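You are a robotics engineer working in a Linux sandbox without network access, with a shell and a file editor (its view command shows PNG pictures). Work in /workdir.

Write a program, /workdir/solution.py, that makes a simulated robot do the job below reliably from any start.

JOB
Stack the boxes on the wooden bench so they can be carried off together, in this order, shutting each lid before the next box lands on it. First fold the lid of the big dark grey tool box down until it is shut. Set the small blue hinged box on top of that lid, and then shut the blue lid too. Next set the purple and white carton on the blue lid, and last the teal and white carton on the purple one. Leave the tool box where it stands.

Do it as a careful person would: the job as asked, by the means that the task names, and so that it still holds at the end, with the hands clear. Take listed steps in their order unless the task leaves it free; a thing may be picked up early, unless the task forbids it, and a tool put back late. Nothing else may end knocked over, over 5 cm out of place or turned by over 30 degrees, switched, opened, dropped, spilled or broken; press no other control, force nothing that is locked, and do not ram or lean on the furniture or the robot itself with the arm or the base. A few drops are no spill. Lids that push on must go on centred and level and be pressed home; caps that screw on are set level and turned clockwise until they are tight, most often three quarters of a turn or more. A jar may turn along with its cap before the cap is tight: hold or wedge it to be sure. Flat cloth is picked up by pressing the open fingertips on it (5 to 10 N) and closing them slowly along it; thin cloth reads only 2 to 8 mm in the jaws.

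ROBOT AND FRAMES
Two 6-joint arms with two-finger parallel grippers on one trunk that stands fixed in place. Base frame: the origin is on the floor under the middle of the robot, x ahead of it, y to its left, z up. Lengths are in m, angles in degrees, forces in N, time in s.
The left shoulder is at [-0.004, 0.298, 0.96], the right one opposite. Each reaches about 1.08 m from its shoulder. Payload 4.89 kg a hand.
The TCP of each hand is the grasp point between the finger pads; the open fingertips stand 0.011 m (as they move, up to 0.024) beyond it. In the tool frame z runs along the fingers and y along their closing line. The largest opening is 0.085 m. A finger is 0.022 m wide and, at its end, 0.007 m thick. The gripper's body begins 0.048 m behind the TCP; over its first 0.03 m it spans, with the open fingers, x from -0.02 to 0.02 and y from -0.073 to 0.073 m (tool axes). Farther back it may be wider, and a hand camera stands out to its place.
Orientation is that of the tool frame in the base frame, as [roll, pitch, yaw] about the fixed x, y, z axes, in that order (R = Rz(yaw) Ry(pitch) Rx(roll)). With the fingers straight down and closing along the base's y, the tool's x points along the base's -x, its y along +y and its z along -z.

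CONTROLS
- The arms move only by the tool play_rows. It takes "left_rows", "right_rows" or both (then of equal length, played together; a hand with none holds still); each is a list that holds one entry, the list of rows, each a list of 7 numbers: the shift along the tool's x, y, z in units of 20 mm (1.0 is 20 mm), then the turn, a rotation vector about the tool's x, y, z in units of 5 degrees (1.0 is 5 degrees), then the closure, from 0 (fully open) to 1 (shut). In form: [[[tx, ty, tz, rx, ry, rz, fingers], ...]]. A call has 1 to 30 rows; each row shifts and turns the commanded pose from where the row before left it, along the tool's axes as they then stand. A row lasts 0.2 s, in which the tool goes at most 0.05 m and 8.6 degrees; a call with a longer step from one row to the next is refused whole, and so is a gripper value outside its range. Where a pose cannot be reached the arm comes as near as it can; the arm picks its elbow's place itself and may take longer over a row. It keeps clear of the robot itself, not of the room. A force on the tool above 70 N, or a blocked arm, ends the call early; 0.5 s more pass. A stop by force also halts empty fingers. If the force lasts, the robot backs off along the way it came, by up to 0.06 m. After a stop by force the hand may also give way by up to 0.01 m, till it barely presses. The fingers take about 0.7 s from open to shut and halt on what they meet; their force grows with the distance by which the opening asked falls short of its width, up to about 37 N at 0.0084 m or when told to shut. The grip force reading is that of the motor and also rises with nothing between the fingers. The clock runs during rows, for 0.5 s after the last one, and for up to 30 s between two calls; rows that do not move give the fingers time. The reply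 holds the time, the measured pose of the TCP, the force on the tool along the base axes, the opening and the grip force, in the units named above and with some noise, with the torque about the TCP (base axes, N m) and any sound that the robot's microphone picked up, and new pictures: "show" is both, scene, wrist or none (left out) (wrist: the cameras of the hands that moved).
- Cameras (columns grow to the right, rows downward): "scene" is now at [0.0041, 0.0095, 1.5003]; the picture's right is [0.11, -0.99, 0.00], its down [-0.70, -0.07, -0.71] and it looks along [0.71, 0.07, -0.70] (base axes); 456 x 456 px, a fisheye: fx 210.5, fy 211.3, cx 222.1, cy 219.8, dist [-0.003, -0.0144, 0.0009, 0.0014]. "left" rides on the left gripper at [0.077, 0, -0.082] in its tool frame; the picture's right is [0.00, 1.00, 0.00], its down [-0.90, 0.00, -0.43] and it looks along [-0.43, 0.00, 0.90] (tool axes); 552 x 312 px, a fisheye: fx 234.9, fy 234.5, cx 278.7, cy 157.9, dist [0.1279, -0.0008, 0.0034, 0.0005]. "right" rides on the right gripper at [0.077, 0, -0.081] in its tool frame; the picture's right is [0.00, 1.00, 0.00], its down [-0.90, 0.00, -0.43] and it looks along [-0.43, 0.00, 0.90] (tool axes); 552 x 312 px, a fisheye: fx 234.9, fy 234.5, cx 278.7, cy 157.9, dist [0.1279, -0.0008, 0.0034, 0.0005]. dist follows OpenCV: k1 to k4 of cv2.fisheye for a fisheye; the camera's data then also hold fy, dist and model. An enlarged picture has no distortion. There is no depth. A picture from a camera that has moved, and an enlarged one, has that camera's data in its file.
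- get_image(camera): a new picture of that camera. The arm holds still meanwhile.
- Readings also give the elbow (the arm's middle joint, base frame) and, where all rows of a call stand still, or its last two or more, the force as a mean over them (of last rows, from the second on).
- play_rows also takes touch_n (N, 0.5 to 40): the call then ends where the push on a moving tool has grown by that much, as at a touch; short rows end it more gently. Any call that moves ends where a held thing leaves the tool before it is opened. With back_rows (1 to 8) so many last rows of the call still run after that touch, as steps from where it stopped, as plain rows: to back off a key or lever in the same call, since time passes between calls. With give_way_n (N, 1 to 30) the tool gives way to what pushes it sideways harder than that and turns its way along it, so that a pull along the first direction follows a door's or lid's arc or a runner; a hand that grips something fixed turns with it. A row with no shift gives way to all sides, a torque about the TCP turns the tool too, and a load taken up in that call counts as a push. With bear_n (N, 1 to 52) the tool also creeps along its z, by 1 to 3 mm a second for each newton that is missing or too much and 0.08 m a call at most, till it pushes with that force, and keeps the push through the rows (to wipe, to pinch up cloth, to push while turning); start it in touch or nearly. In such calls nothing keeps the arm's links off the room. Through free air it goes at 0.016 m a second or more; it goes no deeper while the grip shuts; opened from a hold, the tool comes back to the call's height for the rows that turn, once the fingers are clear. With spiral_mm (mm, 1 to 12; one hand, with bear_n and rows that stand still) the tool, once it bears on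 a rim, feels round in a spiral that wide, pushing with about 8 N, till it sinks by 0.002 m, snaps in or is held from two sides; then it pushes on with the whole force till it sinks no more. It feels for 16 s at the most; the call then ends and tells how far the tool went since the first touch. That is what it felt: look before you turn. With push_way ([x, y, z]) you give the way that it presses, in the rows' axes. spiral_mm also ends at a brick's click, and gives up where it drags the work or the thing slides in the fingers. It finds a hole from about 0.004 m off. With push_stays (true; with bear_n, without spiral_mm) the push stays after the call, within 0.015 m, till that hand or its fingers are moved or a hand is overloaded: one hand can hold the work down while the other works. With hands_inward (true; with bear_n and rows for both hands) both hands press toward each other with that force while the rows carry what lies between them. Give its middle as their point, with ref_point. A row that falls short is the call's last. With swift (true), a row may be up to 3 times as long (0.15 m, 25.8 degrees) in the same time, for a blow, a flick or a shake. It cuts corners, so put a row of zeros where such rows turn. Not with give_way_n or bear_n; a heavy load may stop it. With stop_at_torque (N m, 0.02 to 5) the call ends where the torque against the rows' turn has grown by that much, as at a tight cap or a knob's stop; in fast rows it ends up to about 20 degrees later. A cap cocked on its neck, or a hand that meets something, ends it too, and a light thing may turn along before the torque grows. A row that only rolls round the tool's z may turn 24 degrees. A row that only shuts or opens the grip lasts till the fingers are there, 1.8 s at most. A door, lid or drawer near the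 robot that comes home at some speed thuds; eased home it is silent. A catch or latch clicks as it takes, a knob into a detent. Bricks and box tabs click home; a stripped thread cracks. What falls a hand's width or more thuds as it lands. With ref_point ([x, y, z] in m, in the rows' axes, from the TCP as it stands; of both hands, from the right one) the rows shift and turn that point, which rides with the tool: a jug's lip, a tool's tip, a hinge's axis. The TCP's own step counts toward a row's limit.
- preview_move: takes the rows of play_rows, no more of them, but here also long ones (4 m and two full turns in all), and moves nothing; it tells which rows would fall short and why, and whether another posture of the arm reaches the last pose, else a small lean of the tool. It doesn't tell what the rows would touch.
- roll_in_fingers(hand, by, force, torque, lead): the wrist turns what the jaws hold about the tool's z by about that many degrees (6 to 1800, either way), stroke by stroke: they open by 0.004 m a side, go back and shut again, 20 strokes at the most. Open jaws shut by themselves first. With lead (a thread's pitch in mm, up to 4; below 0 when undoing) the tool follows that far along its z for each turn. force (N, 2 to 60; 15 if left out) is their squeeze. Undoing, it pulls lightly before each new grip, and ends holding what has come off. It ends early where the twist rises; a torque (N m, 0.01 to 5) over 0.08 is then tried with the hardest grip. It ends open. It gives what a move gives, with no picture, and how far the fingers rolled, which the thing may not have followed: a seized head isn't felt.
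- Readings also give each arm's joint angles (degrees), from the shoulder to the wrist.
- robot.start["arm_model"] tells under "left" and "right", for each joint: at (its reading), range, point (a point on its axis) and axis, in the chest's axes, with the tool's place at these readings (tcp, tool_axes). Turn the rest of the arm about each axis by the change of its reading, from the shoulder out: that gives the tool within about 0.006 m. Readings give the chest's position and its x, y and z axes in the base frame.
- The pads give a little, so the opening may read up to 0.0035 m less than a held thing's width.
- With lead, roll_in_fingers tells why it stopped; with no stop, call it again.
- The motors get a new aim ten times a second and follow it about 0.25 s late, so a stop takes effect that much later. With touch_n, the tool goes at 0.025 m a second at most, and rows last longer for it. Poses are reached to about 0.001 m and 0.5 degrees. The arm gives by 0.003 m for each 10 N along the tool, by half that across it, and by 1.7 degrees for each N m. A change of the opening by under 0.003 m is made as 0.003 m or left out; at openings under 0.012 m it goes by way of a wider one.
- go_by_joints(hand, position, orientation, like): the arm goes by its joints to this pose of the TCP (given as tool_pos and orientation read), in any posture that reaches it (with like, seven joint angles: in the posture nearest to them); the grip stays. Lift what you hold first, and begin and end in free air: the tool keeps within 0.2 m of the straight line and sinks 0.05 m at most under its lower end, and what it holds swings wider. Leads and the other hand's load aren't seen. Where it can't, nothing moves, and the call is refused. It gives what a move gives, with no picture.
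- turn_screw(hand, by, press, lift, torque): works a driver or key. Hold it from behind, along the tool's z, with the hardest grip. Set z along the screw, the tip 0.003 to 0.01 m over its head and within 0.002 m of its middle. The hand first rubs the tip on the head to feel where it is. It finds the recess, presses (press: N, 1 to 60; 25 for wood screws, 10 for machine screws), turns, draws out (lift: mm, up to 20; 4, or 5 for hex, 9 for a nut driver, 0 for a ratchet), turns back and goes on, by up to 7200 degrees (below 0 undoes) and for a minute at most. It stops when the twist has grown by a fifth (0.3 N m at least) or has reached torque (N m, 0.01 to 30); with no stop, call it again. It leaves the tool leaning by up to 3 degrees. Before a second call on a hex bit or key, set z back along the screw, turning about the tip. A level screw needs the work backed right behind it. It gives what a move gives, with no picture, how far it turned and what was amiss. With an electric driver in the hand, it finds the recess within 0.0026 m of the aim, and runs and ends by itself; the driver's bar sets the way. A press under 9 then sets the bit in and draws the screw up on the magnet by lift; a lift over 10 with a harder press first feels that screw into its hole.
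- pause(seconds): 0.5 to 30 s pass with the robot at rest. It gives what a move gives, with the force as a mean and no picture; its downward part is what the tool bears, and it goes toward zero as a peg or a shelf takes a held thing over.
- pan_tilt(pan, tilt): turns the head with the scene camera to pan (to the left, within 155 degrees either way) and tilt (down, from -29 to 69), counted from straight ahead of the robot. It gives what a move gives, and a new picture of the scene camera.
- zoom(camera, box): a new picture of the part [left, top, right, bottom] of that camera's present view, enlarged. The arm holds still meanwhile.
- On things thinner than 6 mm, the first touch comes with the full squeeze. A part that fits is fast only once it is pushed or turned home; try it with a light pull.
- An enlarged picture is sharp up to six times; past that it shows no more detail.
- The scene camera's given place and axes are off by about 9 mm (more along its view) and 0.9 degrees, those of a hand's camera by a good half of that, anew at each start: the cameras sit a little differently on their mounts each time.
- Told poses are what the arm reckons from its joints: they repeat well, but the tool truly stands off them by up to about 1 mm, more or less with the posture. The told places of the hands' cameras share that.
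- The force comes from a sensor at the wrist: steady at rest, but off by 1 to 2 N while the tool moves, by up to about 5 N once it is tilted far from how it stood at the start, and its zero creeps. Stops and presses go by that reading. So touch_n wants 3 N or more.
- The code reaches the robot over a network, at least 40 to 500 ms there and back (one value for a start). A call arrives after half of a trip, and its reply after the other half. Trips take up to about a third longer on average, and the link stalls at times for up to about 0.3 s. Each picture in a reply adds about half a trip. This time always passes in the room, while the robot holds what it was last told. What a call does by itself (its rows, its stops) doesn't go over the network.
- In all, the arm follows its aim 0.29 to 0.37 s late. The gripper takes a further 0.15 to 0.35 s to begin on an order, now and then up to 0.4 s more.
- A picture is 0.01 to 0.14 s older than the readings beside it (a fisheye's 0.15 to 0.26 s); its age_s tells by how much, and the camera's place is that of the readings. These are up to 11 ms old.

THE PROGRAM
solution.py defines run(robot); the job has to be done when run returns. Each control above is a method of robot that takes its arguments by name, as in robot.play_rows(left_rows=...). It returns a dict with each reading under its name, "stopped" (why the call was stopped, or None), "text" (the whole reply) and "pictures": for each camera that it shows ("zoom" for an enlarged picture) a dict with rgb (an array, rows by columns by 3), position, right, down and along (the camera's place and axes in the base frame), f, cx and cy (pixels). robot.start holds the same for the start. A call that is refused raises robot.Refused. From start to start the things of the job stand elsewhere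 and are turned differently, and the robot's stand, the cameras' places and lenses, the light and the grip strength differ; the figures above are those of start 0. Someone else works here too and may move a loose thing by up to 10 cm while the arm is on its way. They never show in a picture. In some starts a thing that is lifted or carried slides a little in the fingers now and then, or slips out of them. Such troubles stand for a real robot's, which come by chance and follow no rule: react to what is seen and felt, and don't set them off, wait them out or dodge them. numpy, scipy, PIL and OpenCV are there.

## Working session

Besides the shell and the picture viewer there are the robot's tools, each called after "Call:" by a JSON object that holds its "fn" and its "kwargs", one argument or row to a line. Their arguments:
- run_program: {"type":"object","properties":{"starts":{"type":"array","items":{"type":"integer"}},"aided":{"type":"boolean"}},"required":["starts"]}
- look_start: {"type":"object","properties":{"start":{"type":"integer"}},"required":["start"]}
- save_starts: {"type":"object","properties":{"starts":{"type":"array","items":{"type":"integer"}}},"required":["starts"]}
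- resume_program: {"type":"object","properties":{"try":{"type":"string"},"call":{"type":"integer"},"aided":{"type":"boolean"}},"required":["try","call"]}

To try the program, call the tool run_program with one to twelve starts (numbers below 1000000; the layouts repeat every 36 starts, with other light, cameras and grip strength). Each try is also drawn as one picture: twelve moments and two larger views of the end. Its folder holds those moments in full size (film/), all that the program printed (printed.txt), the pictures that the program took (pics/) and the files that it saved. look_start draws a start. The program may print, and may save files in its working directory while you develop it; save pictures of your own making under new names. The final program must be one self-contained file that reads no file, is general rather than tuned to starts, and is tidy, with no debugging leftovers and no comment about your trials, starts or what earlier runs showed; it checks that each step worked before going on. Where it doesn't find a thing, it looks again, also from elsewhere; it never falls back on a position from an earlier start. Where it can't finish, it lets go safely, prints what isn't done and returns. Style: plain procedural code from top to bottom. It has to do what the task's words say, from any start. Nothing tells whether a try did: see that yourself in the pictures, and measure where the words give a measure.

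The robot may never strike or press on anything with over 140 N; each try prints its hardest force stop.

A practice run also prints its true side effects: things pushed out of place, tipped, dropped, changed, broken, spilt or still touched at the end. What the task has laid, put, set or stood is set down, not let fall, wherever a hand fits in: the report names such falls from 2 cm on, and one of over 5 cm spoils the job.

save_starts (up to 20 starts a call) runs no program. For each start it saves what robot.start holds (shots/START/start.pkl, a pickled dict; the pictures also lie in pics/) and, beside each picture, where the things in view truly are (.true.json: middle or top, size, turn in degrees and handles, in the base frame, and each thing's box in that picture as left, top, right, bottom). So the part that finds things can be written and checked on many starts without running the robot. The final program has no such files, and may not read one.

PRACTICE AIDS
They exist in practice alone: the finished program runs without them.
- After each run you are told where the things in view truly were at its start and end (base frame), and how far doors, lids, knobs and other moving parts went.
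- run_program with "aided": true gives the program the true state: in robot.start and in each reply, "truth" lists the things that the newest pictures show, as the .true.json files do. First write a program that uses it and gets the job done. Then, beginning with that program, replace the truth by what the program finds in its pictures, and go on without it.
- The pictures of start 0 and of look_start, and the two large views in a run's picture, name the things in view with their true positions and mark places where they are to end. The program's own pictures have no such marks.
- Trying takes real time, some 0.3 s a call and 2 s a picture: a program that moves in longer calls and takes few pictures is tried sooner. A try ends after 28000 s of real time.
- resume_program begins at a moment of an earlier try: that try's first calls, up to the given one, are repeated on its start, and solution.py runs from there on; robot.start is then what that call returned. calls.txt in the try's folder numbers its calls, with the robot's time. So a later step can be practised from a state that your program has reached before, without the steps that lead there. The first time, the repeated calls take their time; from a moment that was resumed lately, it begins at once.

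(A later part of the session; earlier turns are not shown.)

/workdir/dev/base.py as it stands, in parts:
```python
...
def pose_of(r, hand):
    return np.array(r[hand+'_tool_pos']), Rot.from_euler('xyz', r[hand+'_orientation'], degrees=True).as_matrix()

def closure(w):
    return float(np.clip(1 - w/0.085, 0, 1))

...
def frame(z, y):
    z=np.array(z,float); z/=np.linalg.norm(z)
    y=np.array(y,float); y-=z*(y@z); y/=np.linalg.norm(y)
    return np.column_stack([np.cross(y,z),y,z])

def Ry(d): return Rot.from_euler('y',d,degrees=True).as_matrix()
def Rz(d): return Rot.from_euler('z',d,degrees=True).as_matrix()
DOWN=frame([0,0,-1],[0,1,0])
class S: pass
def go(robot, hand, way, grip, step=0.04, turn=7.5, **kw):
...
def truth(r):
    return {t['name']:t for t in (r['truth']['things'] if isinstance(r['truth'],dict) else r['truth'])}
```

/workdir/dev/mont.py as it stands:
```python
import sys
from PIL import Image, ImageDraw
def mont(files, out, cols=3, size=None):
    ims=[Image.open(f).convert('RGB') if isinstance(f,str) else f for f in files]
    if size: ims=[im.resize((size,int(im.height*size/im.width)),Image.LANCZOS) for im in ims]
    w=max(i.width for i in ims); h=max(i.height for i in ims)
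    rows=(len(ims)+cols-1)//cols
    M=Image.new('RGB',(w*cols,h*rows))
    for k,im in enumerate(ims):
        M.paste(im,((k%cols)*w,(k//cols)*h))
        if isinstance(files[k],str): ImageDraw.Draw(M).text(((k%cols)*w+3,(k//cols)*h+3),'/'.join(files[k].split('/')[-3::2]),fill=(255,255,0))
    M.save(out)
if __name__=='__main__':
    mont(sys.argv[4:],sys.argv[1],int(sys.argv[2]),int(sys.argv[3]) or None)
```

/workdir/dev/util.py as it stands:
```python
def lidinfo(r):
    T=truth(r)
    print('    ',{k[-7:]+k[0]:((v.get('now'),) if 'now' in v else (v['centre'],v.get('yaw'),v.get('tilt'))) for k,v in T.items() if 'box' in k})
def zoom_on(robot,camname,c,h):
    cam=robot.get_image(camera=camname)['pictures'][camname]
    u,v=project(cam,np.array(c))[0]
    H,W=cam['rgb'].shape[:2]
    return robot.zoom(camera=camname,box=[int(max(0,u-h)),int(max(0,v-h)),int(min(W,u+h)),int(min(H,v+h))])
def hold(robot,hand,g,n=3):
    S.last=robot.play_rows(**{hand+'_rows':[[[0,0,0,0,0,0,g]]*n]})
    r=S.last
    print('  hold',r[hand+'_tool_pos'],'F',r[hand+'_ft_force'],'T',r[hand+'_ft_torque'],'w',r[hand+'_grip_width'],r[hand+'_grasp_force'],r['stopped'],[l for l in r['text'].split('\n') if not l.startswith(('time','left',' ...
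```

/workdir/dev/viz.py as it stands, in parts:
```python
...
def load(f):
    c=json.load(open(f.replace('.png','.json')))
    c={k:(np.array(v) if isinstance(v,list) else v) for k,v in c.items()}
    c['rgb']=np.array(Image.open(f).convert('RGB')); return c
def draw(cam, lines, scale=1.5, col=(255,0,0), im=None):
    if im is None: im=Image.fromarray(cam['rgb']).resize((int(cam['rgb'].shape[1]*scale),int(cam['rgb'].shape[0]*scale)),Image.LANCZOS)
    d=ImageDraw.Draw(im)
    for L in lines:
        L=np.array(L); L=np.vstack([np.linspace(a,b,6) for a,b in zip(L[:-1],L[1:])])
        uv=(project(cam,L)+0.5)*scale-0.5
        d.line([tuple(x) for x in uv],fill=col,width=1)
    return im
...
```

```bash
cd /workdir && sed -e "s/'nch boxl'.*'box lidl'/LL/" runs/006_start0/printed.txt | cut -c1-170 | head -62;  P=runs/006_start0/pics; ls $P/*zoom.png; python3 dev/mont.py /tmp/a.png 3 500 $(ls $P/*zoom.png | head -2) $(ls $P/*zoom.png | tail -1)
```

```text
l 4.2 err [ 0.4  0.7 -0.5] F [0.6, -0.6, -0.7] T [0.13, -0.06, 0.02] w 0.0398 0.1 
l 7.9 err [ 0.1 -0.4  0.9] F [0.2, 0.6, 0.1] T [0.13, -0.03, -0.1] w 0.0398 0.0 
l 10.3 err [-0.2 -0.2 -0.1] F [-0.2, 0.7, 0.7] T [0.08, 0.02, -0.1] w 0.0398 0.1 
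  hold [0.9699, 0.1618, 1.2273] F [-0.1, 0.6, 0.4] T [0.09, 0.01, -0.08] w 0.0398 0.1 None []
  hold [0.9696, 0.1618, 1.227] F [-1.3, 1.0, 1.2] T [0.19, 0.7, -0.19] w 0.0051 35.4 None []
     {'box lids': (104.8,), LL: (105.0,), 'ool boxt': ([0.815, 0.1, 0.962], -90.0, 0)}
l 16.8 err [-0.2 -0.2  0.1] F [-0.8, 1.0, 2.6] T [0.16, 0.56, -0.11] w 0.0047 34.9 
     {'box lids': (94.9,), LL: (105.0,), 'ool boxt': ([0.815, 0.1, 0.962], -90.0, 0)}
l 18.8 err [ 0.9 -0.1  0.8] F [0.0, 1.1, 5.9] T [0.18, 0.1, -0.18] w 0.0039 33.7 
     {'box lids': (85.1,), LL: (105.0,), 'ool boxt': ([0.815, 0.1, 0.962], -90.0, 0)}
l 20.8 err [0.  0.  2.8] F [1.6, -0.6, 8.4] T [0.2, -0.8, -0.16] w 0.0059 36.7 
     {'box lids': (75.0,), LL: (105.0,), 'ool boxt': ([0.815, 0.1, 0.962], -90.0, 0)}
l 22.6 err [-2.6 -0.1  4. ] F [-1.6, 1.9, 14.7] T [0.23, -0.86, -0.42] w 0.0086 37.1 
     {'box lids': (67.5,), LL: (105.0,), 'ool boxt': ([0.815, 0.1, 0.962], -90.0, 0)}
l 24.5 err [-3.4 -0.1  5.1] F [-7.1, 2.0, 21.1] T [0.25, -0.98, -0.45] w 0.0109 37.2 
     {'box lids': (58.5,), LL: (105.0,), 'ool boxt': ([0.816, 0.1, 0.963], -90.0, 1)}
l 26.1 err [ 0.7 -0.1 -3.4] F [-5.1, 1.1, 12.5] T [0.22, -0.91, -0.25] w 0.0133 37.1 
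     {'box lids': (42.4,), LL: (105.0,), 'ool boxt': ([0.825, 0.1, 0.975], -90.0, 8)}
l 28.7 err [ 3.7 -0.2 -7.5] F [-1.0, 1.4, 1.5] T [0.12, 0.13, -0.18] w 0.0296 0.2 
     {'box lids': (48.8,), LL: (105.0,), 'ool boxt': ([0.823, 0.1, 0.962], -91.0, 0)}
l 30.8 err [ 0.6 -0.2 -0.7] F [2.2, 0.9, -4.4] T [0.19, -0.16, -0.14] w 0.0499 2.0 
     {'box lids': (49.8,), LL: (105.0,), 'ool boxt': ([0.81, 0.102, 0.962], -89.0, 0)}
l 32.8 err [ 0.8  0.  -0.3] F [2.2, 0.6, -4.5] T [0.17, -0.26, -0.12] w 0.085 0.3 
     {'box lids': (49.6,), LL: (105.0,), 'ool boxt': ([0.8, 0.103, 0.962], -87.0, 0)}
l 34.4 err [-0.7  0.4 -0.4] F [2.3, 1.2, -3.6] T [0.13, -0.19, -0.22] w 0.085 0.4 
  hold [0.7861, 0.1624, 1.2131] F [2.5, 1.4, -3.4] T [0.12, -0.17, -0.22] w 0.085 0.9 None []
     {'box lids': (45.2,), LL: (105.0,), 'ool boxt': ([0.797, 0.103, 0.962], -86.0, 0)}
l 38.4 err [-0.4  0.4  0.8] F [2.1, 0.4, -2.4] T [0.08, -0.1, -0.12] w 0.085 0.6 
  hold [0.7569, 0.1624, 1.1696] F [1.7, 0.5, -2.6] T [0.07, -0.15, -0.14] w 0.085 1.0 None []
     {'box lids': (30.9,), LL: (105.0,), 'ool boxt': ([0.797, 0.103, 0.962], -86.0, 0)}
l 42.5 err [-1.6  0.2  0.1] F [-1.3, -0.1, -1.2] T [0.04, -0.03, -0.09] w 0.085 0.8 
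  hold [0.7382, 0.1622, 1.117] F [-1.1, -0.3, -1.6] T [0.06, -0.06, -0.08] w 0.085 0.9 None []
     {'box lids': (16.0,), LL: (105.0,), 'ool boxt': ([0.797, 0.103, 0.962], -86.0, 0)}
l 46.1 err [-0.3  0.2 -0.4] F [-3.1, 3.1, -1.8] T [0.14, -0.06, -0.17] w 0.085 0.4 
  hold [0.7335, 0.1621, 1.0837] F [-3.1, 3.2, -1.6] T [0.14, -0.02, -0.16] w 0.085 1.0 None []
     {'box lids': (6.7,), LL: (105.0,), 'ool boxt': ([0.798, 0.103, 0.962], -87.0, 0)}
l 49.7 err [0.7 0.3 0.4] F [-2.8, 1.6, -2.0] T [0.1, 0.0, -0.12] w 0.085 0.4 
  hold [0.7336, 0.1623, 1.0743] F [-2.7, 2.0, -1.9] T [0.12, -0.01, -0.1] w 0.085 0.6 None []
     {'box lids': (4.0,), LL: (105.0,), 'ool boxt': ([0.799, 0.103, 0.962], -87.0, 0)}
l 56.0 err [ 1.2 -0.3 -0.5] F [3.8, 0.5, -2.0] T [0.06, -0.1, -0.08] w 0.085 0.0 
     {'box lids': (7.2,), LL: (105.0,), 'ool boxt': ([0.752, 0.105, 0.962], -86.0, 0)}
l 59.6 err [ 1.8 -0.2 -0.9] F [1.9, 0.1, -16.5] T [3.3, -0.11, 0.43] w 0.0854 0.8 
r 64.1 err [-1.  -0.1 -2.2] F [1.2, 0.0, -2.5] T [-0.05, 0.05, 0.03] w 0.085 0.0 
r 68.4 err [-1.1  0.9  3.9] F [0.8, 0.0, 0.1] T [-0.01, 0.12, 0.0] w 0.0 29.9 
r 70.4 err [ 0.2 -0.5  0.4] F [1.9, 0.6, -2.4] T [-0.13, 0.15, -0.01] w 0.0 29.6 
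  hold [0.5076, -0.4159, 1.0551] F [1.8, 0.3, -2.7] T [-0.11, 0.1, 0.01] w 0.0 30.0 None []
r 74.3 err [0.3 0.2 0.4] F [0.8, -0.5, -3.1] T [-0.03, -0.04, 0.07] w 0.0 29.9 
     {'box lids': (105.0,), LL: (105.0,), 'ool boxt': ([0.536, 0.253, 1.029], -38.0, 15)}
r 75.7 err [-1.1 -0.1  0.2] F [1.4, 0.3, -2.9] T [-0.14, 0.09, -0.02] w 0.0 29.1 
     {'box lids': (105.0,), LL: (104.9,), 'ool boxt': ([0.536, 0.253, 1.029], -38.0, 15)}
r 77.3 err [ 0.6 -0.3 -0.6] F [0.5, 0.6, -2.7] T [-0.17, 0.0, -0.01] w 0.0 27.1 
     {'box lids': (105.0,), LL: (99.2,), 'ool boxt': ([0.536, 0.253, 1.029], -38.0, 15)}
r 79.3 err [-0.  -0.   0.8] F [0.7, 0.7, -2.7] T [-0.18, 0.0, -0.01] w 0.0 30.0 
     {'box lids': (105.0,), LL: (89.9,), 'ool boxt': ([0.536, 0.253, 1.029], -38.0, 15)}
r 81.6 err [ 0.2  0.  -0.1] F [1.0, 0.4, -3.7] T [-0.15, -0.05, 0.0] w 0.0 29.8 
     {'box lids': (105.0,), LL: (80.4,), 'ool boxt': ([0.536, 0.253, 1.029], -38.0, 15)}
r 83.7 err [-0.7  0.2 -0.3] F [1.9, 0.1, -2.7] T [-0.08, 0.11, 0.02] w 0.0 30.4 
     {'box lids': (105.0,), LL: (71.4,), 'ool boxt': ([0.536, 0.253, 1.029], -38.0, 15)}
r 85.7 err [-0.3  0.3  0.6] F [0.5, 0.3, -3.5] T [-0.14, -0.1, 0.02] w 0.0 29.6 
     {'box lids': (105.0,), LL: (2.6,), 'ool boxt': ([0.536, 0.253, 1.029], -38.0, 15)}
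r 87.7 err [ 0.7 -0.1  0.1] F [1.2, 0.5, -2.3] T [-0.14, 0.07, 0.01] w 0.0 29.5 
     {'box lids': (105.0,), LL: (2.6,), 'ool boxt': ([0.536, 0.253, 1.029], -38.0, 15)}
runs/006_start0/pics/018_zoom.png
runs/006_start0/pics/037_zoom.png
runs/006_start0/pics/042_zoom.png
runs/006_start0/pics/044_zoom.png
runs/006_start0/pics/068_zoom.png
```

View /tmp/a.png

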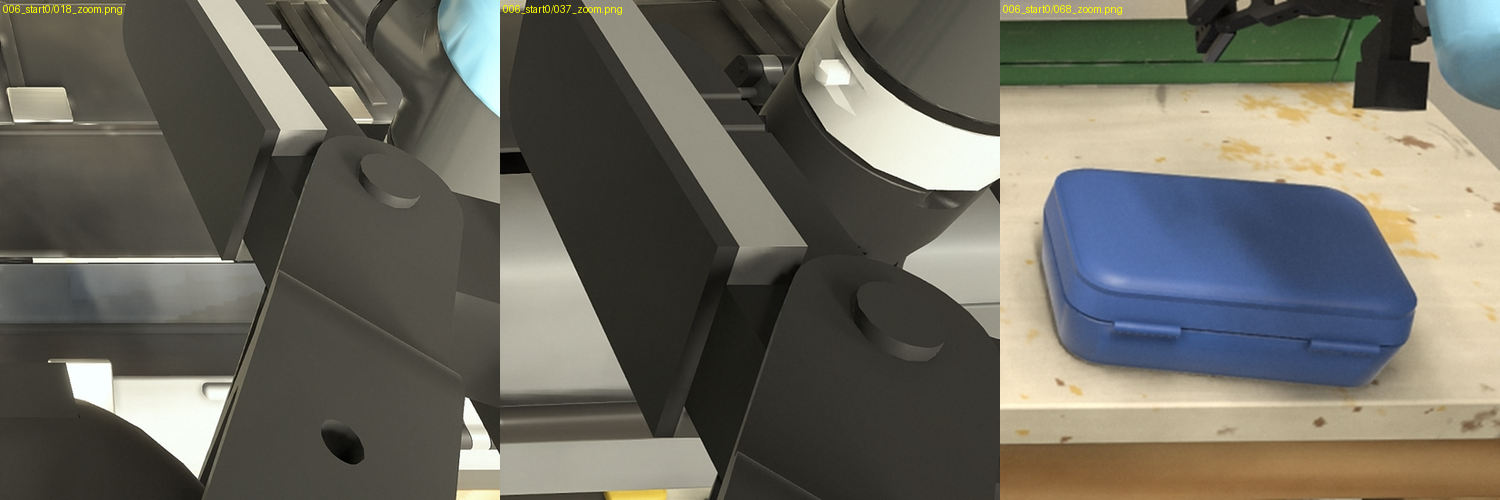

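```bash
cd /workdir && cat > dev/e5.py <<'EOF'
def tip_ahead(w):
    s=w/2/0.057-0.087
    return 0.011+0.057*(np.sqrt(1-s*s)-0.7524)
def run(robot):
    S.last=robot.start
    robot.pan_tilt(pan=0,tilt=35)
    piv=np.array(truth(robot.start)['second tool box lid']['pivot'])+[0,0.062,0]
    def U(a): a=np.radians(a); return np.array([-np.cos(a),0,np.sin(a)])
    def N(a): a=np.radians(a); return np.array([np.sin(a),0,np.cos(a)])
    def P(a,u,n): return piv+u*U(a)+n*N(a)
    def RT(t): return frame(N(180-t),U(180-t))
    D=0.014; TH=0.005; RIM=0.2065
    def pose(a,t,w=None,d=D,u=RIM):
        R=RT(t); m=np.radians(180-t-a)
        ww=TH*np.cos(m)+d*max(0,np.sin(m)) if w is None else w
        return (P(a,u,0)+R[:,1]*ww/2+R[:,2]*(d-tip_ahead(ww)),R,1.0 if w is None else closure(w))
    g=closure(0.04)
    p,R,_=pose(105,76)
    go(robot,'left',[(np.array([0.62,0.25,1.36]),Ry(-40)@DOWN)],g)
    go(robot,'left',[(p-0.1*R[:,2],R)],g)
    go(robot,'left',[(p,R)],g,step=0.015)
    hold(robot,'left',g)
    hold(robot,'left',1,5)
    lidinfo(S.last)
    for a,t in [(95,83),(85,89),(75,95),(66,100),(58,105)]:
        go(robot,'left',[pose(a,t)],1,step=0.008)
        lidinfo(S.last)
    go(robot,'left',[pose(58,105,w) for w in [0.012,0.016,0.02,0.025,0.03]],1); lidinfo(S.last)
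    go(robot,'left',[pose(58,105,w) for w in np.linspace(0.035,0.085,11)],1); lidinfo(S.last)
    for a,t in [(50,92),(40,80),(30,70),(20,60),(10,52),(5,50)]:
        go(robot,'left',[pose(a,t,0.085,u=RIM+0.005*(a<35))],0,step=0.008,turn=4)
        hold(robot,'left',0)
        lidinfo(S.last)
    p,R,_=pose(a,t,0.085,u=RIM+0.005)
    for dx in [0.005,0.01,0.015,0.02,0.04]:
        go(robot,'left',[(p-[dx,0,0],R)],0,step=0.003)
        lidinfo(S.last)
    go(robot,'left',[(p-[0.1,0,-0.05],R),(np.array([0.55,0.4,1.3]),Ry(-40)@DOWN)],0)
    zoom_on(robot,'scene',[0.8,0.1,1.05],65)
    go(robot,'right',[(np.array([0.72,0.05,1.32]),Ry(-25)@DOWN)],0,show='wrist')
    robot.zoom(camera='right',box=[180,0,460,200])
    R=Ry(-30)@DOWN
    p=P(0,0.18,0.09)-[0,0.062,0]
    go(robot,'right',[(p-R[:,2]*0.024,R)],1)
    hold(robot,'right',1)
    go(robot,'right',[(p-[0,0,0.06]-R[:,2]*0.024,R)],1,step=0.003,touch_n=5); lidinfo(S.last)
    go(robot,'right',[(p-[0,0,0.06]-R[:,2]*0.024,R)],1,step=0.001,touch_n=30); lidinfo(S.last)
    hold(robot,'right',1)
    go(robot,'right',[(p-R[:,2]*0.024,R)],1); lidinfo(S.last)
EOF
sed -i "s/if 'box' in k})/if 'tool box' in k or getattr(S,'all',0) and 'box' in k})/" dev/util.py
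cat dev/base.py dev/kin.py dev/util.py dev/e5.py > solution.py
```

```text
(no output)
```

Call:
{"fn": "run_program", "kwargs": {
  "starts": [0],
  "aided": true
}}

```text
start 0: the program ran to its end; ended at 85 s after 41 calls; force stops 0; side effects: tool box1 was pushed out of place; picture: runs/007_start0/film.png
truly, at the start (base frame, m): second tool box lid middle [0.99, 0.1, 1.117], turned to 105.0 degrees (shut 0.0, open 105.0); lunch box middle [0.695, -0.445, 0.921], turned 81.0 degrees; lunch box lid middle [0.584, -0.428, 1.01], turned to 105.0 degrees (shut 0.0, open 105.0); staple carton middle [0.975, 0.422, 0.922], turned 49.0 degrees; anchor carton middle [0.713, 0.374, 0.922], turned 113.0 degrees
truly, at the end (base frame, m): second tool box lid middle [0.749, 0.105, 1.067], turned to -0.0 degrees (shut 0.0, open 105.0); lunch box middle [0.695, -0.445, 0.921], turned 81.0 degrees; lunch box lid middle [0.584, -0.428, 1.01], turned to 105.0 degrees (shut 0.0, open 105.0); staple carton middle [0.975, 0.422, 0.922], turned 49.0 degrees; anchor carton middle [0.713, 0.374, 0.922], turned 113.0 degrees; tool box middle [0.75, 0.105, 0.962], turned -87.0 degrees
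truly, parts that move: second tool box lid turns from 0 (shut) to 105 (open) degrees: 105 at the start, -0 to 105 on the way, -0 at the end; lunch box lid turns from 0 (shut) to 105 (open) degrees: 105 at the start, 105 to 105 on the way, 105 at the end; key blank drawer slides from 0 (shut) to 160 (open) mm: -0 at the start, -0 to -0 on the way, -0 at the end; mending plate drawer slides from 0 (shut) to 160 (open) mm: -0 at the start, -0 to -0 on the way, -0 at the end; cord cleat drawer slides from 0 (shut) to 160 (open) mm: 0 at the start, 0 to 0 on the way, 0 at the end; stair button drawer slides from 0 (shut) to 160 (open) mm: 0 at the start, 0 to 0 on the way, 0 at the end; hinge pin drawer slides from 0 (shut) to 160 (open) mm: 0 at the start, 0 to 0 on the way, 0 at the end
 [-4.0, 3.3, 5.5] T [0.17, -1.17, -0.1] w 0.0839 0.0 None []
     {'box lids': (9.6,), 'ool boxt': ([0.795, 0.103, 0.962], -88.0, 0)}
l 53.2 err [ 2.1 -0.1  2.9] F [4.8, 1.2, 8.3] T [0.34, -2.13, -0.18] w 0.0831 0.1 
     {'box lids': (9.3,), 'ool boxt': ([0.793, 0.102, 0.962], -88.0, 0)}
l 54.9 err [-0.3  0.6  2.5] F [5.3, 0.8, 12.4] T [0.98, -2.62, -0.04] w 0.0827 0.1 
     {'box lids': (9.2,), 'ool boxt': ([0.786, 0.102, 0.962], -88.0, 0)}
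l 56.3 err [-0.7  0.   1.8] F [4.3, 1.9, 14.6] T [1.23, -2.96, -0.06] w 0.0839 0.1 
     {'box lids': (9.1,), 'ool boxt': ([0.781, 0.102, 0.962], -88.0, 0)}
l 57.7 err [ 0.7 -1.6 -2. ] F [7.1, -0.9, 10.3] T [0.31, -2.41, -0.07] w 0.0866 2.6 
     {'box lids': (7.5,), 'ool boxt': ([0.781, 0.102, 0.962], -88.0, 0)}
l 60.1 err [ 0.5  0.4 -1.9] F [4.5, 0.0, 6.1] T [-0.03, -1.81, 0.21] w 0.0862 2.7 
     {'box lids': (7.5,), 'ool boxt': ([0.762, 0.104, 0.962], -87.0, 0)}
l 65.0 err [14.6 -1.4  5.4] F [0.5, 0.6, 0.2] T [0.0, 0.02, -0.08] w 0.0846 0.1 
r 69.3 err [-15.1  -8.4  -0.1] F [1.7, -0.5, -2.8] T [0.03, 0.12, 0.08] w 0.085 0.0 
r 72.2 err [-0.  -0.6  0.4] F [1.8, 0.0, -1.9] T [-0.05, 0.15, 0.06] w 0.0 26.9 
  hold [0.7291, 0.0994, 1.1357] F [1.4, 0.2, -2.7] T [-0.07, 0.05, 0.05] w 0.0 27.0 None []
r 76.4 err [-0.3 -0.6 44.5] F [1.2, 0.8, -2.0] T [-0.18, 0.09, -0.03] w 0.0 27.2 stopped in row 9 (right hand): the force on the tool changed by as much as was asked; the commanded pose now lies on the row's line, as far along as the tool got
   TEXT ["stopped in row 9 (right hand): the force on the tool changed by as much as was asked; the commanded pose now lies on the row's line, as far along as the tool got"]
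     {'box lids': (2.2,), 'ool boxt': ([0.749, 0.105, 0.962], -87.0, 0)}
r 82.3 err [-2.3 -0.4 40. ] F [-3.6, 0.0, 1.2] T [-0.15, 0.2, 0.0] w 0.0 27.1 stopped in row 25 (right hand): the force on the tool changed by as much as was asked; the commanded pose now lies on the row's line, as far along as the tool got
   TEXT ['heard: click', "stopped in row 25 (right hand): the force on the tool changed by as much as was asked; the commanded pose now lies on the row's line, as far along as the tool got"]
     {'box lids': (-0.0,), 'ool boxt': ([0.75, 0.105, 0.962], -87.0, 0)}
  hold [0.7279, 0.0998, 1.1155] F [-0.8, 0.2, 0.5] T [-0.17, 0.14, -0.01] w 0.0 26.4 None []
r 85.2 err [ 1.3  0.  -2.1] F [1.7, -0.1, -3.2] T [-0.05, 0.07, 0.05] w 0.0 27.4 
     {'box lids': (-0.0,), 'ool boxt': ([0.75, 0.105, 0.962], -87.0, 0)}
```

```bash
cd /workdir && cut -c1-170 runs/007_start0/printed.txt | head -38 | grep -v '^  hold' ;  P=runs/007_start0/pics; python3 dev/mont.py /tmp/a.png 2 640 $(ls $P/*zoom.png)
```

```text
l 4.1 err [0.  0.6 0.1] F [0.4, 0.1, -0.4] T [0.04, -0.05, -0.02] w 0.0398 0.1 
l 7.7 err [0.  0.3 0. ] F [-0.3, 0.5, 0.6] T [0.11, 0.02, -0.07] w 0.0398 0.0 
l 10.2 err [ 0.3 -0.5  1.1] F [-0.1, 0.7, 0.2] T [0.1, -0.04, -0.1] w 0.0398 0.1 
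     {'box lids': (104.9,), 'ool boxt': ([0.815, 0.1, 0.962], -90.0, 0)}
l 17.5 err [ 0.1  0.4 -0.2] F [-1.7, 0.5, -9.7] T [0.12, 0.6, -0.22] w 0.0043 34.2 
     {'box lids': (94.5,), 'ool boxt': ([0.816, 0.101, 0.962], -90.0, 0)}
l 19.6 err [ 1.1  0.1 -0.4] F [0.5, 2.1, -9.2] T [0.19, 0.29, -0.03] w 0.0039 33.9 
     {'box lids': (84.9,), 'ool boxt': ([0.816, 0.1, 0.962], -90.0, 0)}
l 21.6 err [-0.2  0.   1.8] F [1.5, 1.5, -4.2] T [0.18, 0.04, 0.02] w 0.0039 34.2 
     {'box lids': (77.9,), 'ool boxt': ([0.804, 0.1, 0.962], -90.0, 0)}
l 23.6 err [-0.9  0.1  2.8] F [1.1, 2.0, 4.4] T [0.26, -0.39, -0.2] w 0.0043 34.4 
     {'box lids': (68.8,), 'ool boxt': ([0.804, 0.1, 0.962], -90.0, 0)}
l 25.4 err [-2.7  0.   3.9] F [-4.1, 2.9, 11.8] T [0.3, -0.49, -0.2] w 0.0051 35.9 
     {'box lids': (60.4,), 'ool boxt': ([0.804, 0.1, 0.962], -90.0, 0)}
l 27.4 err [ 3.9  0.  -8.3] F [1.4, 1.8, -3.5] T [0.2, -0.03, -0.27] w 0.0304 1.7 
     {'box lids': (48.9,), 'ool boxt': ([0.802, 0.1, 0.962], -89.0, 0)}
l 30.6 err [-1.6  0.   0.5] F [-1.0, 1.9, -0.5] T [0.2, 0.11, -0.29] w 0.085 0.3 
     {'box lids': (54.2,), 'ool boxt': ([0.796, 0.101, 0.962], -88.0, 0)}
l 32.4 err [ 0.9  0.1 -1.6] F [1.9, 0.6, -3.1] T [0.17, -0.11, -0.16] w 0.085 1.0 
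     {'box lids': (47.9,), 'ool boxt': ([0.796, 0.101, 0.962], -88.0, 0)}
l 35.9 err [ 0.5 -0.2  0.3] F [2.9, -0.4, -4.1] T [0.06, -0.3, -0.09] w 0.0846 0.5 
     {'box lids': (40.8,), 'ool boxt': ([0.791, 0.101, 0.962], -87.0, 0)}
l 39.5 err [-0.5 -0.1  0.7] F [3.4, 0.9, -3.5] T [0.06, -0.24, -0.14] w 0.0846 0.0 
     {'box lids': (33.1,), 'ool boxt': ([0.785, 0.103, 0.962], -86.0, 0)}
l 43.1 err [-2.2  0.   0.6] F [-1.9, -0.8, -1.0] T [0.02, -0.01, 0.04] w 0.085 1.9 
     {'box lids': (23.9,), 'ool boxt': ([0.785, 0.103, 0.962], -87.0, 0)}
l 46.8 err [-0.1  1.   0.8] F [-2.7, 1.1, -2.1] T [0.07, -0.13, -0.05] w 0.085 2.8 
     {'box lids': (14.4,), 'ool boxt': ([0.79, 0.104, 0.962], -88.0, 0)}
l 50.0 err [-0.3  0.2  5. ] F [-4.5, 1.8, 5.6] T [0.1, -1.2, -0.12] w 0.0839 0.0 
     {'box lids': (9.6,), 'ool boxt': ([0.795, 0.103, 0.962], -88.0, 0)}
```

View /tmp/a.png

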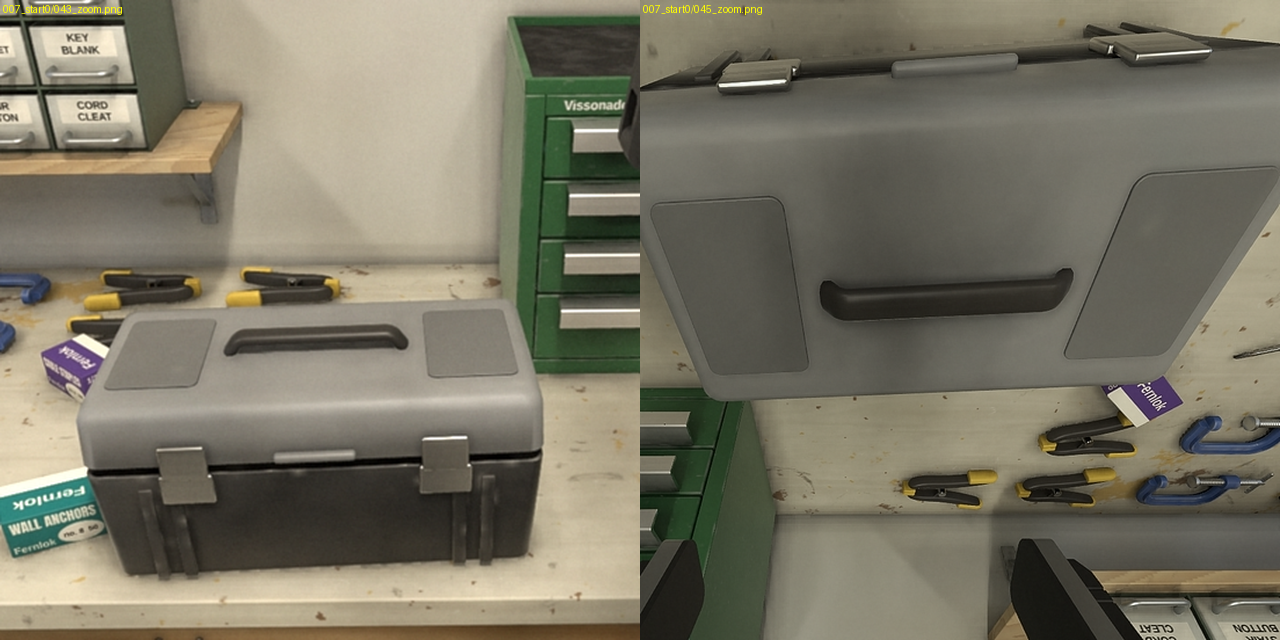

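```bash
cd /workdir && ls runs/007_start0/film | tail -5; python3 -c "
from PIL import Image
im=Image.open('runs/007_start0/film.png'); print(im.size)
im.crop((0,600,1280,1000)).save('/tmp/a.png')"
cat > /tmp/t.py <<'EOF'
for f in ['base','kin','viz','mont']: exec(open(f'/workdir/dev/{f}.py').read().split("if __name__")[0])
c=np.array([0.75,0.105,0])
def rect(x0,x1,y0,y1,z): return [c+Rz(3)@np.array([x,y,z]) for x,y in [(x0,y0),(x1,y0),(x1,y1),(x0,y1),(x0,y0)]]
lines=[rect(-0.102,0.102,-0.2,0.2,1.024),rect(-0.09,0.09,-0.188,0.188,1.078),rect(-0.009,0.009,-0.08,0.08,1.09),rect(-0.009,0.009,-0.085,0.085,1.078)]
ims=[draw(load(f),lines,s) for f,s in [('runs/007_start0/pics/045_zoom.png',1.5),('runs/007_start0/pics/044_right.png',1.5)]]
mont(ims,'/tmp/b.png',2)
EOF
python3 /tmp/t.py
```

```text
07_55s.png
08_60s.png
09_65s.png
10_82s.png
11_85s.png
(1280, 1000)
```

View /tmp/a.png

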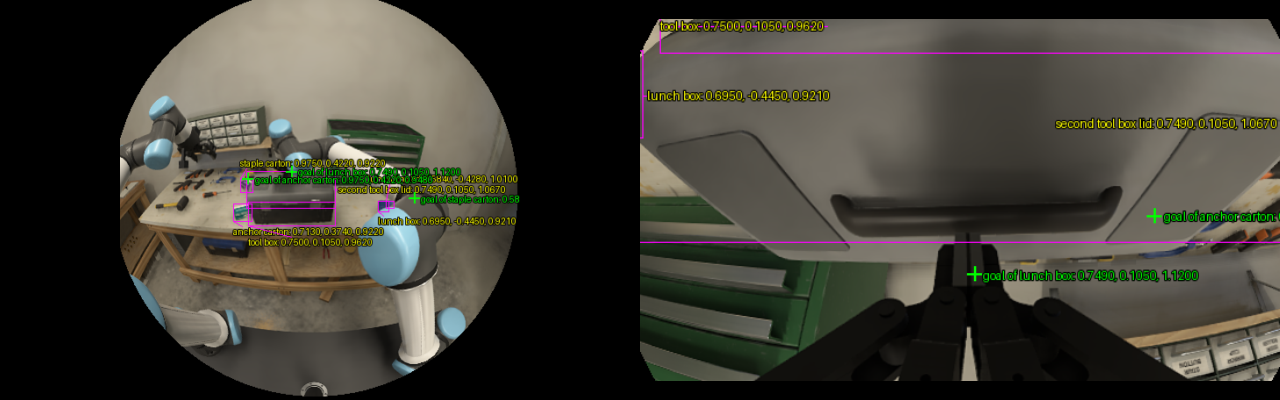

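View /tmp/b.png

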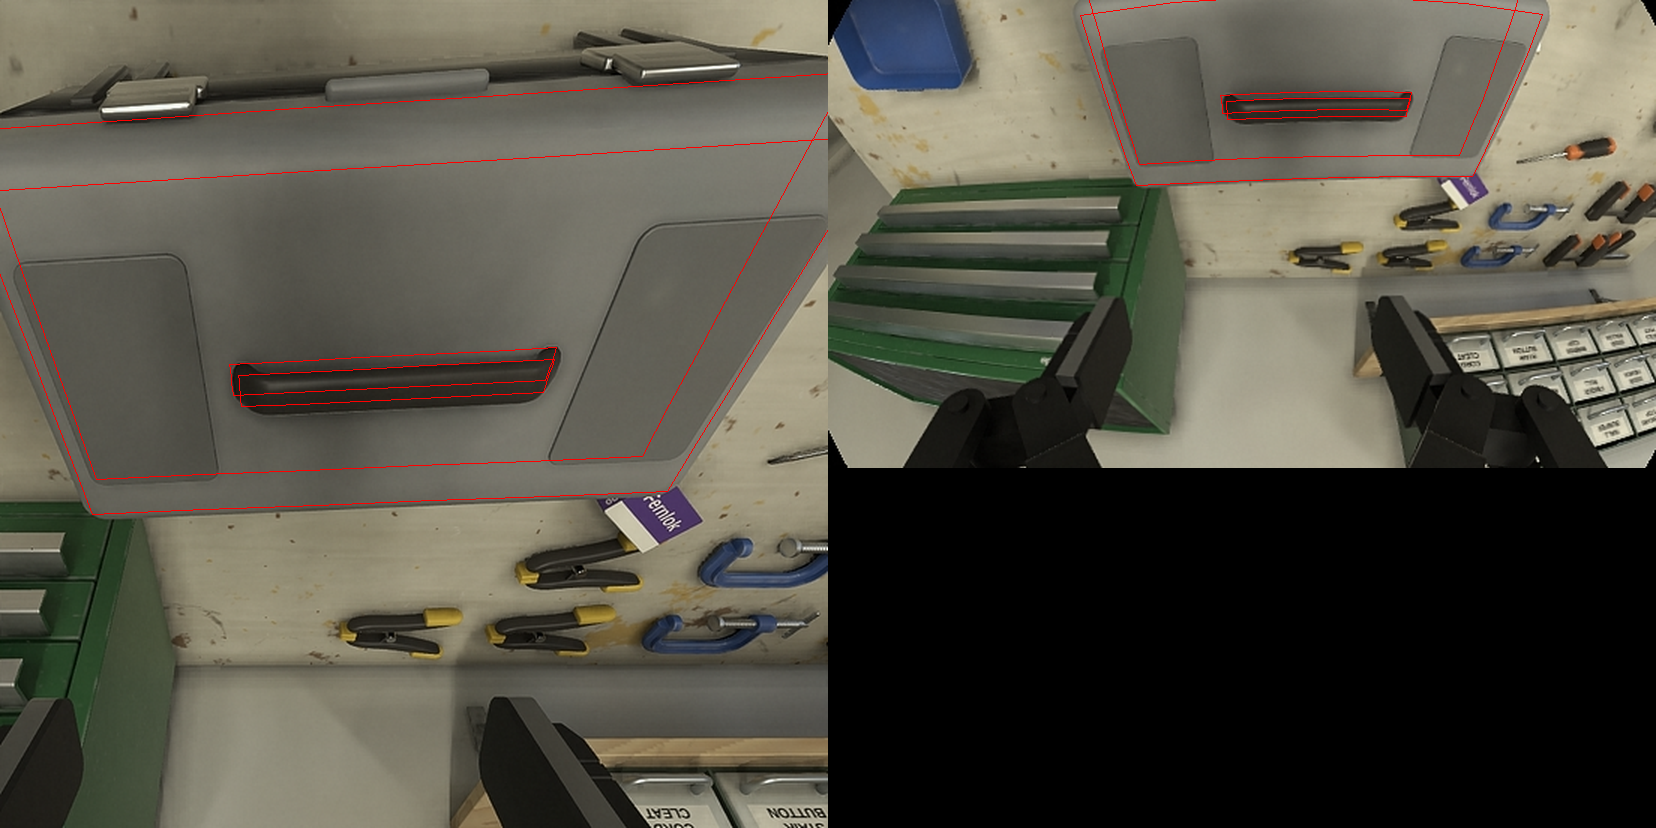

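```bash
cd /workdir && cat > dev/e6.py <<'EOF'
def run(robot):
    S.last=robot.start
    robot.pan_tilt(pan=0,tilt=35)
    piv=np.array(truth(robot.start)['second tool box lid']['pivot'])+[0,0.062,0]
    def U(a): a=np.radians(a); return np.array([-np.cos(a),0,np.sin(a)])
    def N(a): a=np.radians(a); return np.array([np.sin(a),0,np.cos(a)])
    def P(a,u,n): return piv+u*U(a)+n*N(a)
    def RT(t): return frame(N(180-t),U(180-t))
    g=closure(0.04)
    p,R=P(105,0.209,-0.01),RT(76)
    go(robot,'left',[(np.array([0.6,0.25,1.36]),Ry(-40)@DOWN)],g)
    go(robot,'left',[(p-0.1*R[:,2],R),(p,R)],g)
    for k,(d,back) in enumerate([(0.05,0),(0.03,0),(0.025,0),(0.02,0),(0.02,0)]):
        hold(robot,'left',1,5)
        n=int(d/0.005)
        S.last=r=robot.play_rows(left_rows=[[[0,0,-0.25,0,0,0,1]]*n],give_way_n=2)
        print('GW',r['left_tool_pos'],r['left_orientation'],r['left_ft_force'],r['stopped']); lidinfo(r)
        a0=truth(r)['second tool box lid']['now']
        hold(robot,'left',g,8); lidinfo(S.last)
        a=truth(S.last)['second tool box lid']['now']
        if abs(a-a0)>4: break
        go(robot,'left',[(P(a,0.209,-0.01),RT(min(180-a,92+max(0,80-a)*0.5)))],g)
    p,R=pose_of(S.last,'left')
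    go(robot,'left',[(p-[0.2,0,-0.02],R)],g,step=0.05); lidinfo(S.last)
    hold(robot,'left',g,8); lidinfo(S.last)
EOF
sed -i "s/    print('  hold',r\[hand+'_tool_pos'\],/    print('  hold',/" dev/util.py
cat dev/base.py dev/kin.py dev/util.py dev/e6.py > solution.py
```

```text
(no output)
```

Call:
{"fn": "run_program", "kwargs": {
  "starts": [0,31],
  "aided": true
}}

```text
start 0: the program ran to its end; ended at 22 s after 8 calls; force stops 0; side effects: none; picture: runs/008_start0/film.png
truly, at the start (base frame, m): second tool box lid middle [0.99, 0.1, 1.117], turned to 105.0 degrees (shut 0.0, open 105.0); lunch box middle [0.695, -0.445, 0.921], turned 81.0 degrees; lunch box lid middle [0.584, -0.428, 1.01], turned to 105.0 degrees (shut 0.0, open 105.0); staple carton middle [0.975, 0.422, 0.922], turned 49.0 degrees; anchor carton middle [0.713, 0.374, 0.922], turned 113.0 degrees
truly, at the end (base frame, m): second tool box lid middle [0.986, 0.1, 1.117], turned to 105.0 degrees (shut 0.0, open 105.0); lunch box middle [0.695, -0.445, 0.921], turned 81.0 degrees; lunch box lid middle [0.584, -0.428, 1.01], turned to 105.0 degrees (shut 0.0, open 105.0); staple carton middle [0.975, 0.422, 0.922], turned 49.0 degrees; anchor carton middle [0.713, 0.374, 0.922], turned 113.0 degrees; tool box middle [0.811, 0.1, 0.962], turned -90.0 degrees
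truly, parts that move: second tool box lid turns from 0 (shut) to 105 (open) degrees: 105 at the start, 92.1 to 105 on the way, 105 at the end; lunch box lid turns from 0 (shut) to 105 (open) degrees: 105 at the start, 105 to 105 on the way, 105 at the end; key blank drawer slides from 0 (shut) to 160 (open) mm: -0 at the start, -0 to -0 on the way, -0 at the end; cord cleat drawer slides from 0 (shut) to 160 (open) mm: 0 at the start, 0 to 0 on the way, 0 at the end; mending plate drawer slides from 0 (shut) to 160 (open) mm: -0 at the start, -0 to -0 on the way, -0 at the end; stair button drawer slides from 0 (shut) to 160 (open) mm: 0 at the start, 0 to 0 on the way, 0 at the end; hinge pin drawer slides from 0 (shut) to 160 (open) mm: 0 at the start, 0 to 0 on the way, 0 at the end
l 4.1 err [0.  0.5 0. ] F [0.5, -0.4, -0.2] T [0.1, -0.01, 0.02] w 0.0398 0.1 
l 8.5 err [0.7 1.  0.6] F [0.1, 0.9, 1.3] T [0.12, 0.11, -0.13] w 0.0398 0.0 
  hold F [-2.3, -0.2, 0.1] T [0.04, 0.51, -0.09] w 0.0051 35.5 None []
GW [0.9179, 0.1629, 1.2352] [100.2, 0.0, 89.9] [3.0, 2.3, -5.6] None
     {'box lids': (92.1,), 'ool boxt': ([0.813, 0.1, 0.962], -90.0, 0)}
  hold F [0.2, 0.8, 0.8] T [0.12, 0.07, -0.12] w 0.0402 0.1 None []
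     {'box lids': (105.0,), 'ool boxt': ([0.811, 0.1, 0.962], -90.0, 0)}
l 19.4 err [-0.3  1.3 -0.7] F [-0.2, 1.0, 0.4] T [0.1, 0.01, -0.14] w 0.0402 0.0 
     {'box lids': (105.0,), 'ool boxt': ([0.811, 0.1, 0.962], -90.0, 0)}
  hold F [-0.6, 1.0, 0.6] T [0.12, 0.02, -0.14] w 0.0402 0.0 None []
     {'box lids': (105.0,), 'ool boxt': ([0.811, 0.1, 0.962], -90.0, 0)}

start 31: the program ran to its end; ended at 21 s after 8 calls; force stops 0; side effects: none; picture: runs/008_start31/film.png
truly, at the start (base frame, m): second tool box lid middle [0.853, 0.1, 1.117], turned to 105.0 degrees (shut 0.0, open 105.0); lunch box middle [0.739, -0.427, 0.921], turned 132.0 degrees; lunch box lid middle [0.656, -0.502, 1.01], turned to 105.0 degrees (shut 0.0, open 105.0); staple carton middle [0.623, 0.621, 0.922], turned -172.0 degrees; anchor carton middle [0.921, 0.38, 0.922], turned 113.0 degrees
truly, at the end (base frame, m): second tool box lid middle [0.853, 0.1, 1.117], turned to 105.0 degrees (shut 0.0, open 105.0); lunch box middle [0.739, -0.427, 0.921], turned 132.0 degrees; lunch box lid middle [0.656, -0.502, 1.01], turned to 105.0 degrees (shut 0.0, open 105.0); staple carton middle [0.623, 0.621, 0.922], turned -172.0 degrees; anchor carton middle [0.921, 0.38, 0.922], turned 113.0 degrees; tool box middle [0.678, 0.1, 0.962], turned -90.0 degrees
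truly, parts that move: second tool box lid turns from 0 (shut) to 105 (open) degrees: 105 at the start, 91.2 to 105 on the way, 105 at the end; lunch box lid turns from 0 (shut) to 105 (open) degrees: 105 at the start, 105 to 105 on the way, 105 at the end; key blank drawer slides from 0 (shut) to 160 (open) mm: -0 at the start, -0 to -0 on the way, -0 at the end; cord cleat drawer slides from 0 (shut) to 160 (open) mm: 0 at the start, 0 to 0 on the way, 0 at the end; mending plate drawer slides from 0 (shut) to 160 (open) mm: -0 at the start, -0 to -0 on the way, -0 at the end
l 3.6 err [-0.3  0.7  0.9] F [-1.1, 2.3, -0.9] T [-0.27, -0.25, -0.23] w 0.0403 0.1 
l 7.7 err [ 1.6  0.9 -0.1] F [-2.0, 4.0, -2.9] T [-0.15, -0.5, -0.57] w 0.0403 0.1 
  hold F [-3.7, 2.2, -4.6] T [-0.18, -0.03, -0.4] w 0.0056 22.7 None []
GW [0.7808, 0.1628, 1.2351] [102.1, -0.1, 90.2] [2.4, 5.9, -5.2] None
     {'box lids': (91.2,), 'ool boxt': ([0.679, 0.1, 0.962], -90.0, 0)}
  hold F [-1.1, 3.4, -2.6] T [-0.1, -0.42, -0.49] w 0.04 0.0 None []
     {'box lids': (105.0,), 'ool boxt': ([0.678, 0.1, 0.962], -90.0, 0)}
l 18.5 err [-1.3 -0.9  1.4] F [-1.5, 3.6, -3.0] T [-0.11, -0.51, -0.5] w 0.04 0.0 
     {'box lids': (105.0,), 'ool boxt': ([0.678, 0.1, 0.962], -90.0, 0)}
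  hold F [-1.7, 3.9, -3.2] T [-0.12, -0.55, -0.53] w 0.04 0.0 None []
     {'box lids': (105.0,), 'ool boxt': ([0.678, 0.1, 0.962], -90.0, 0)}
```

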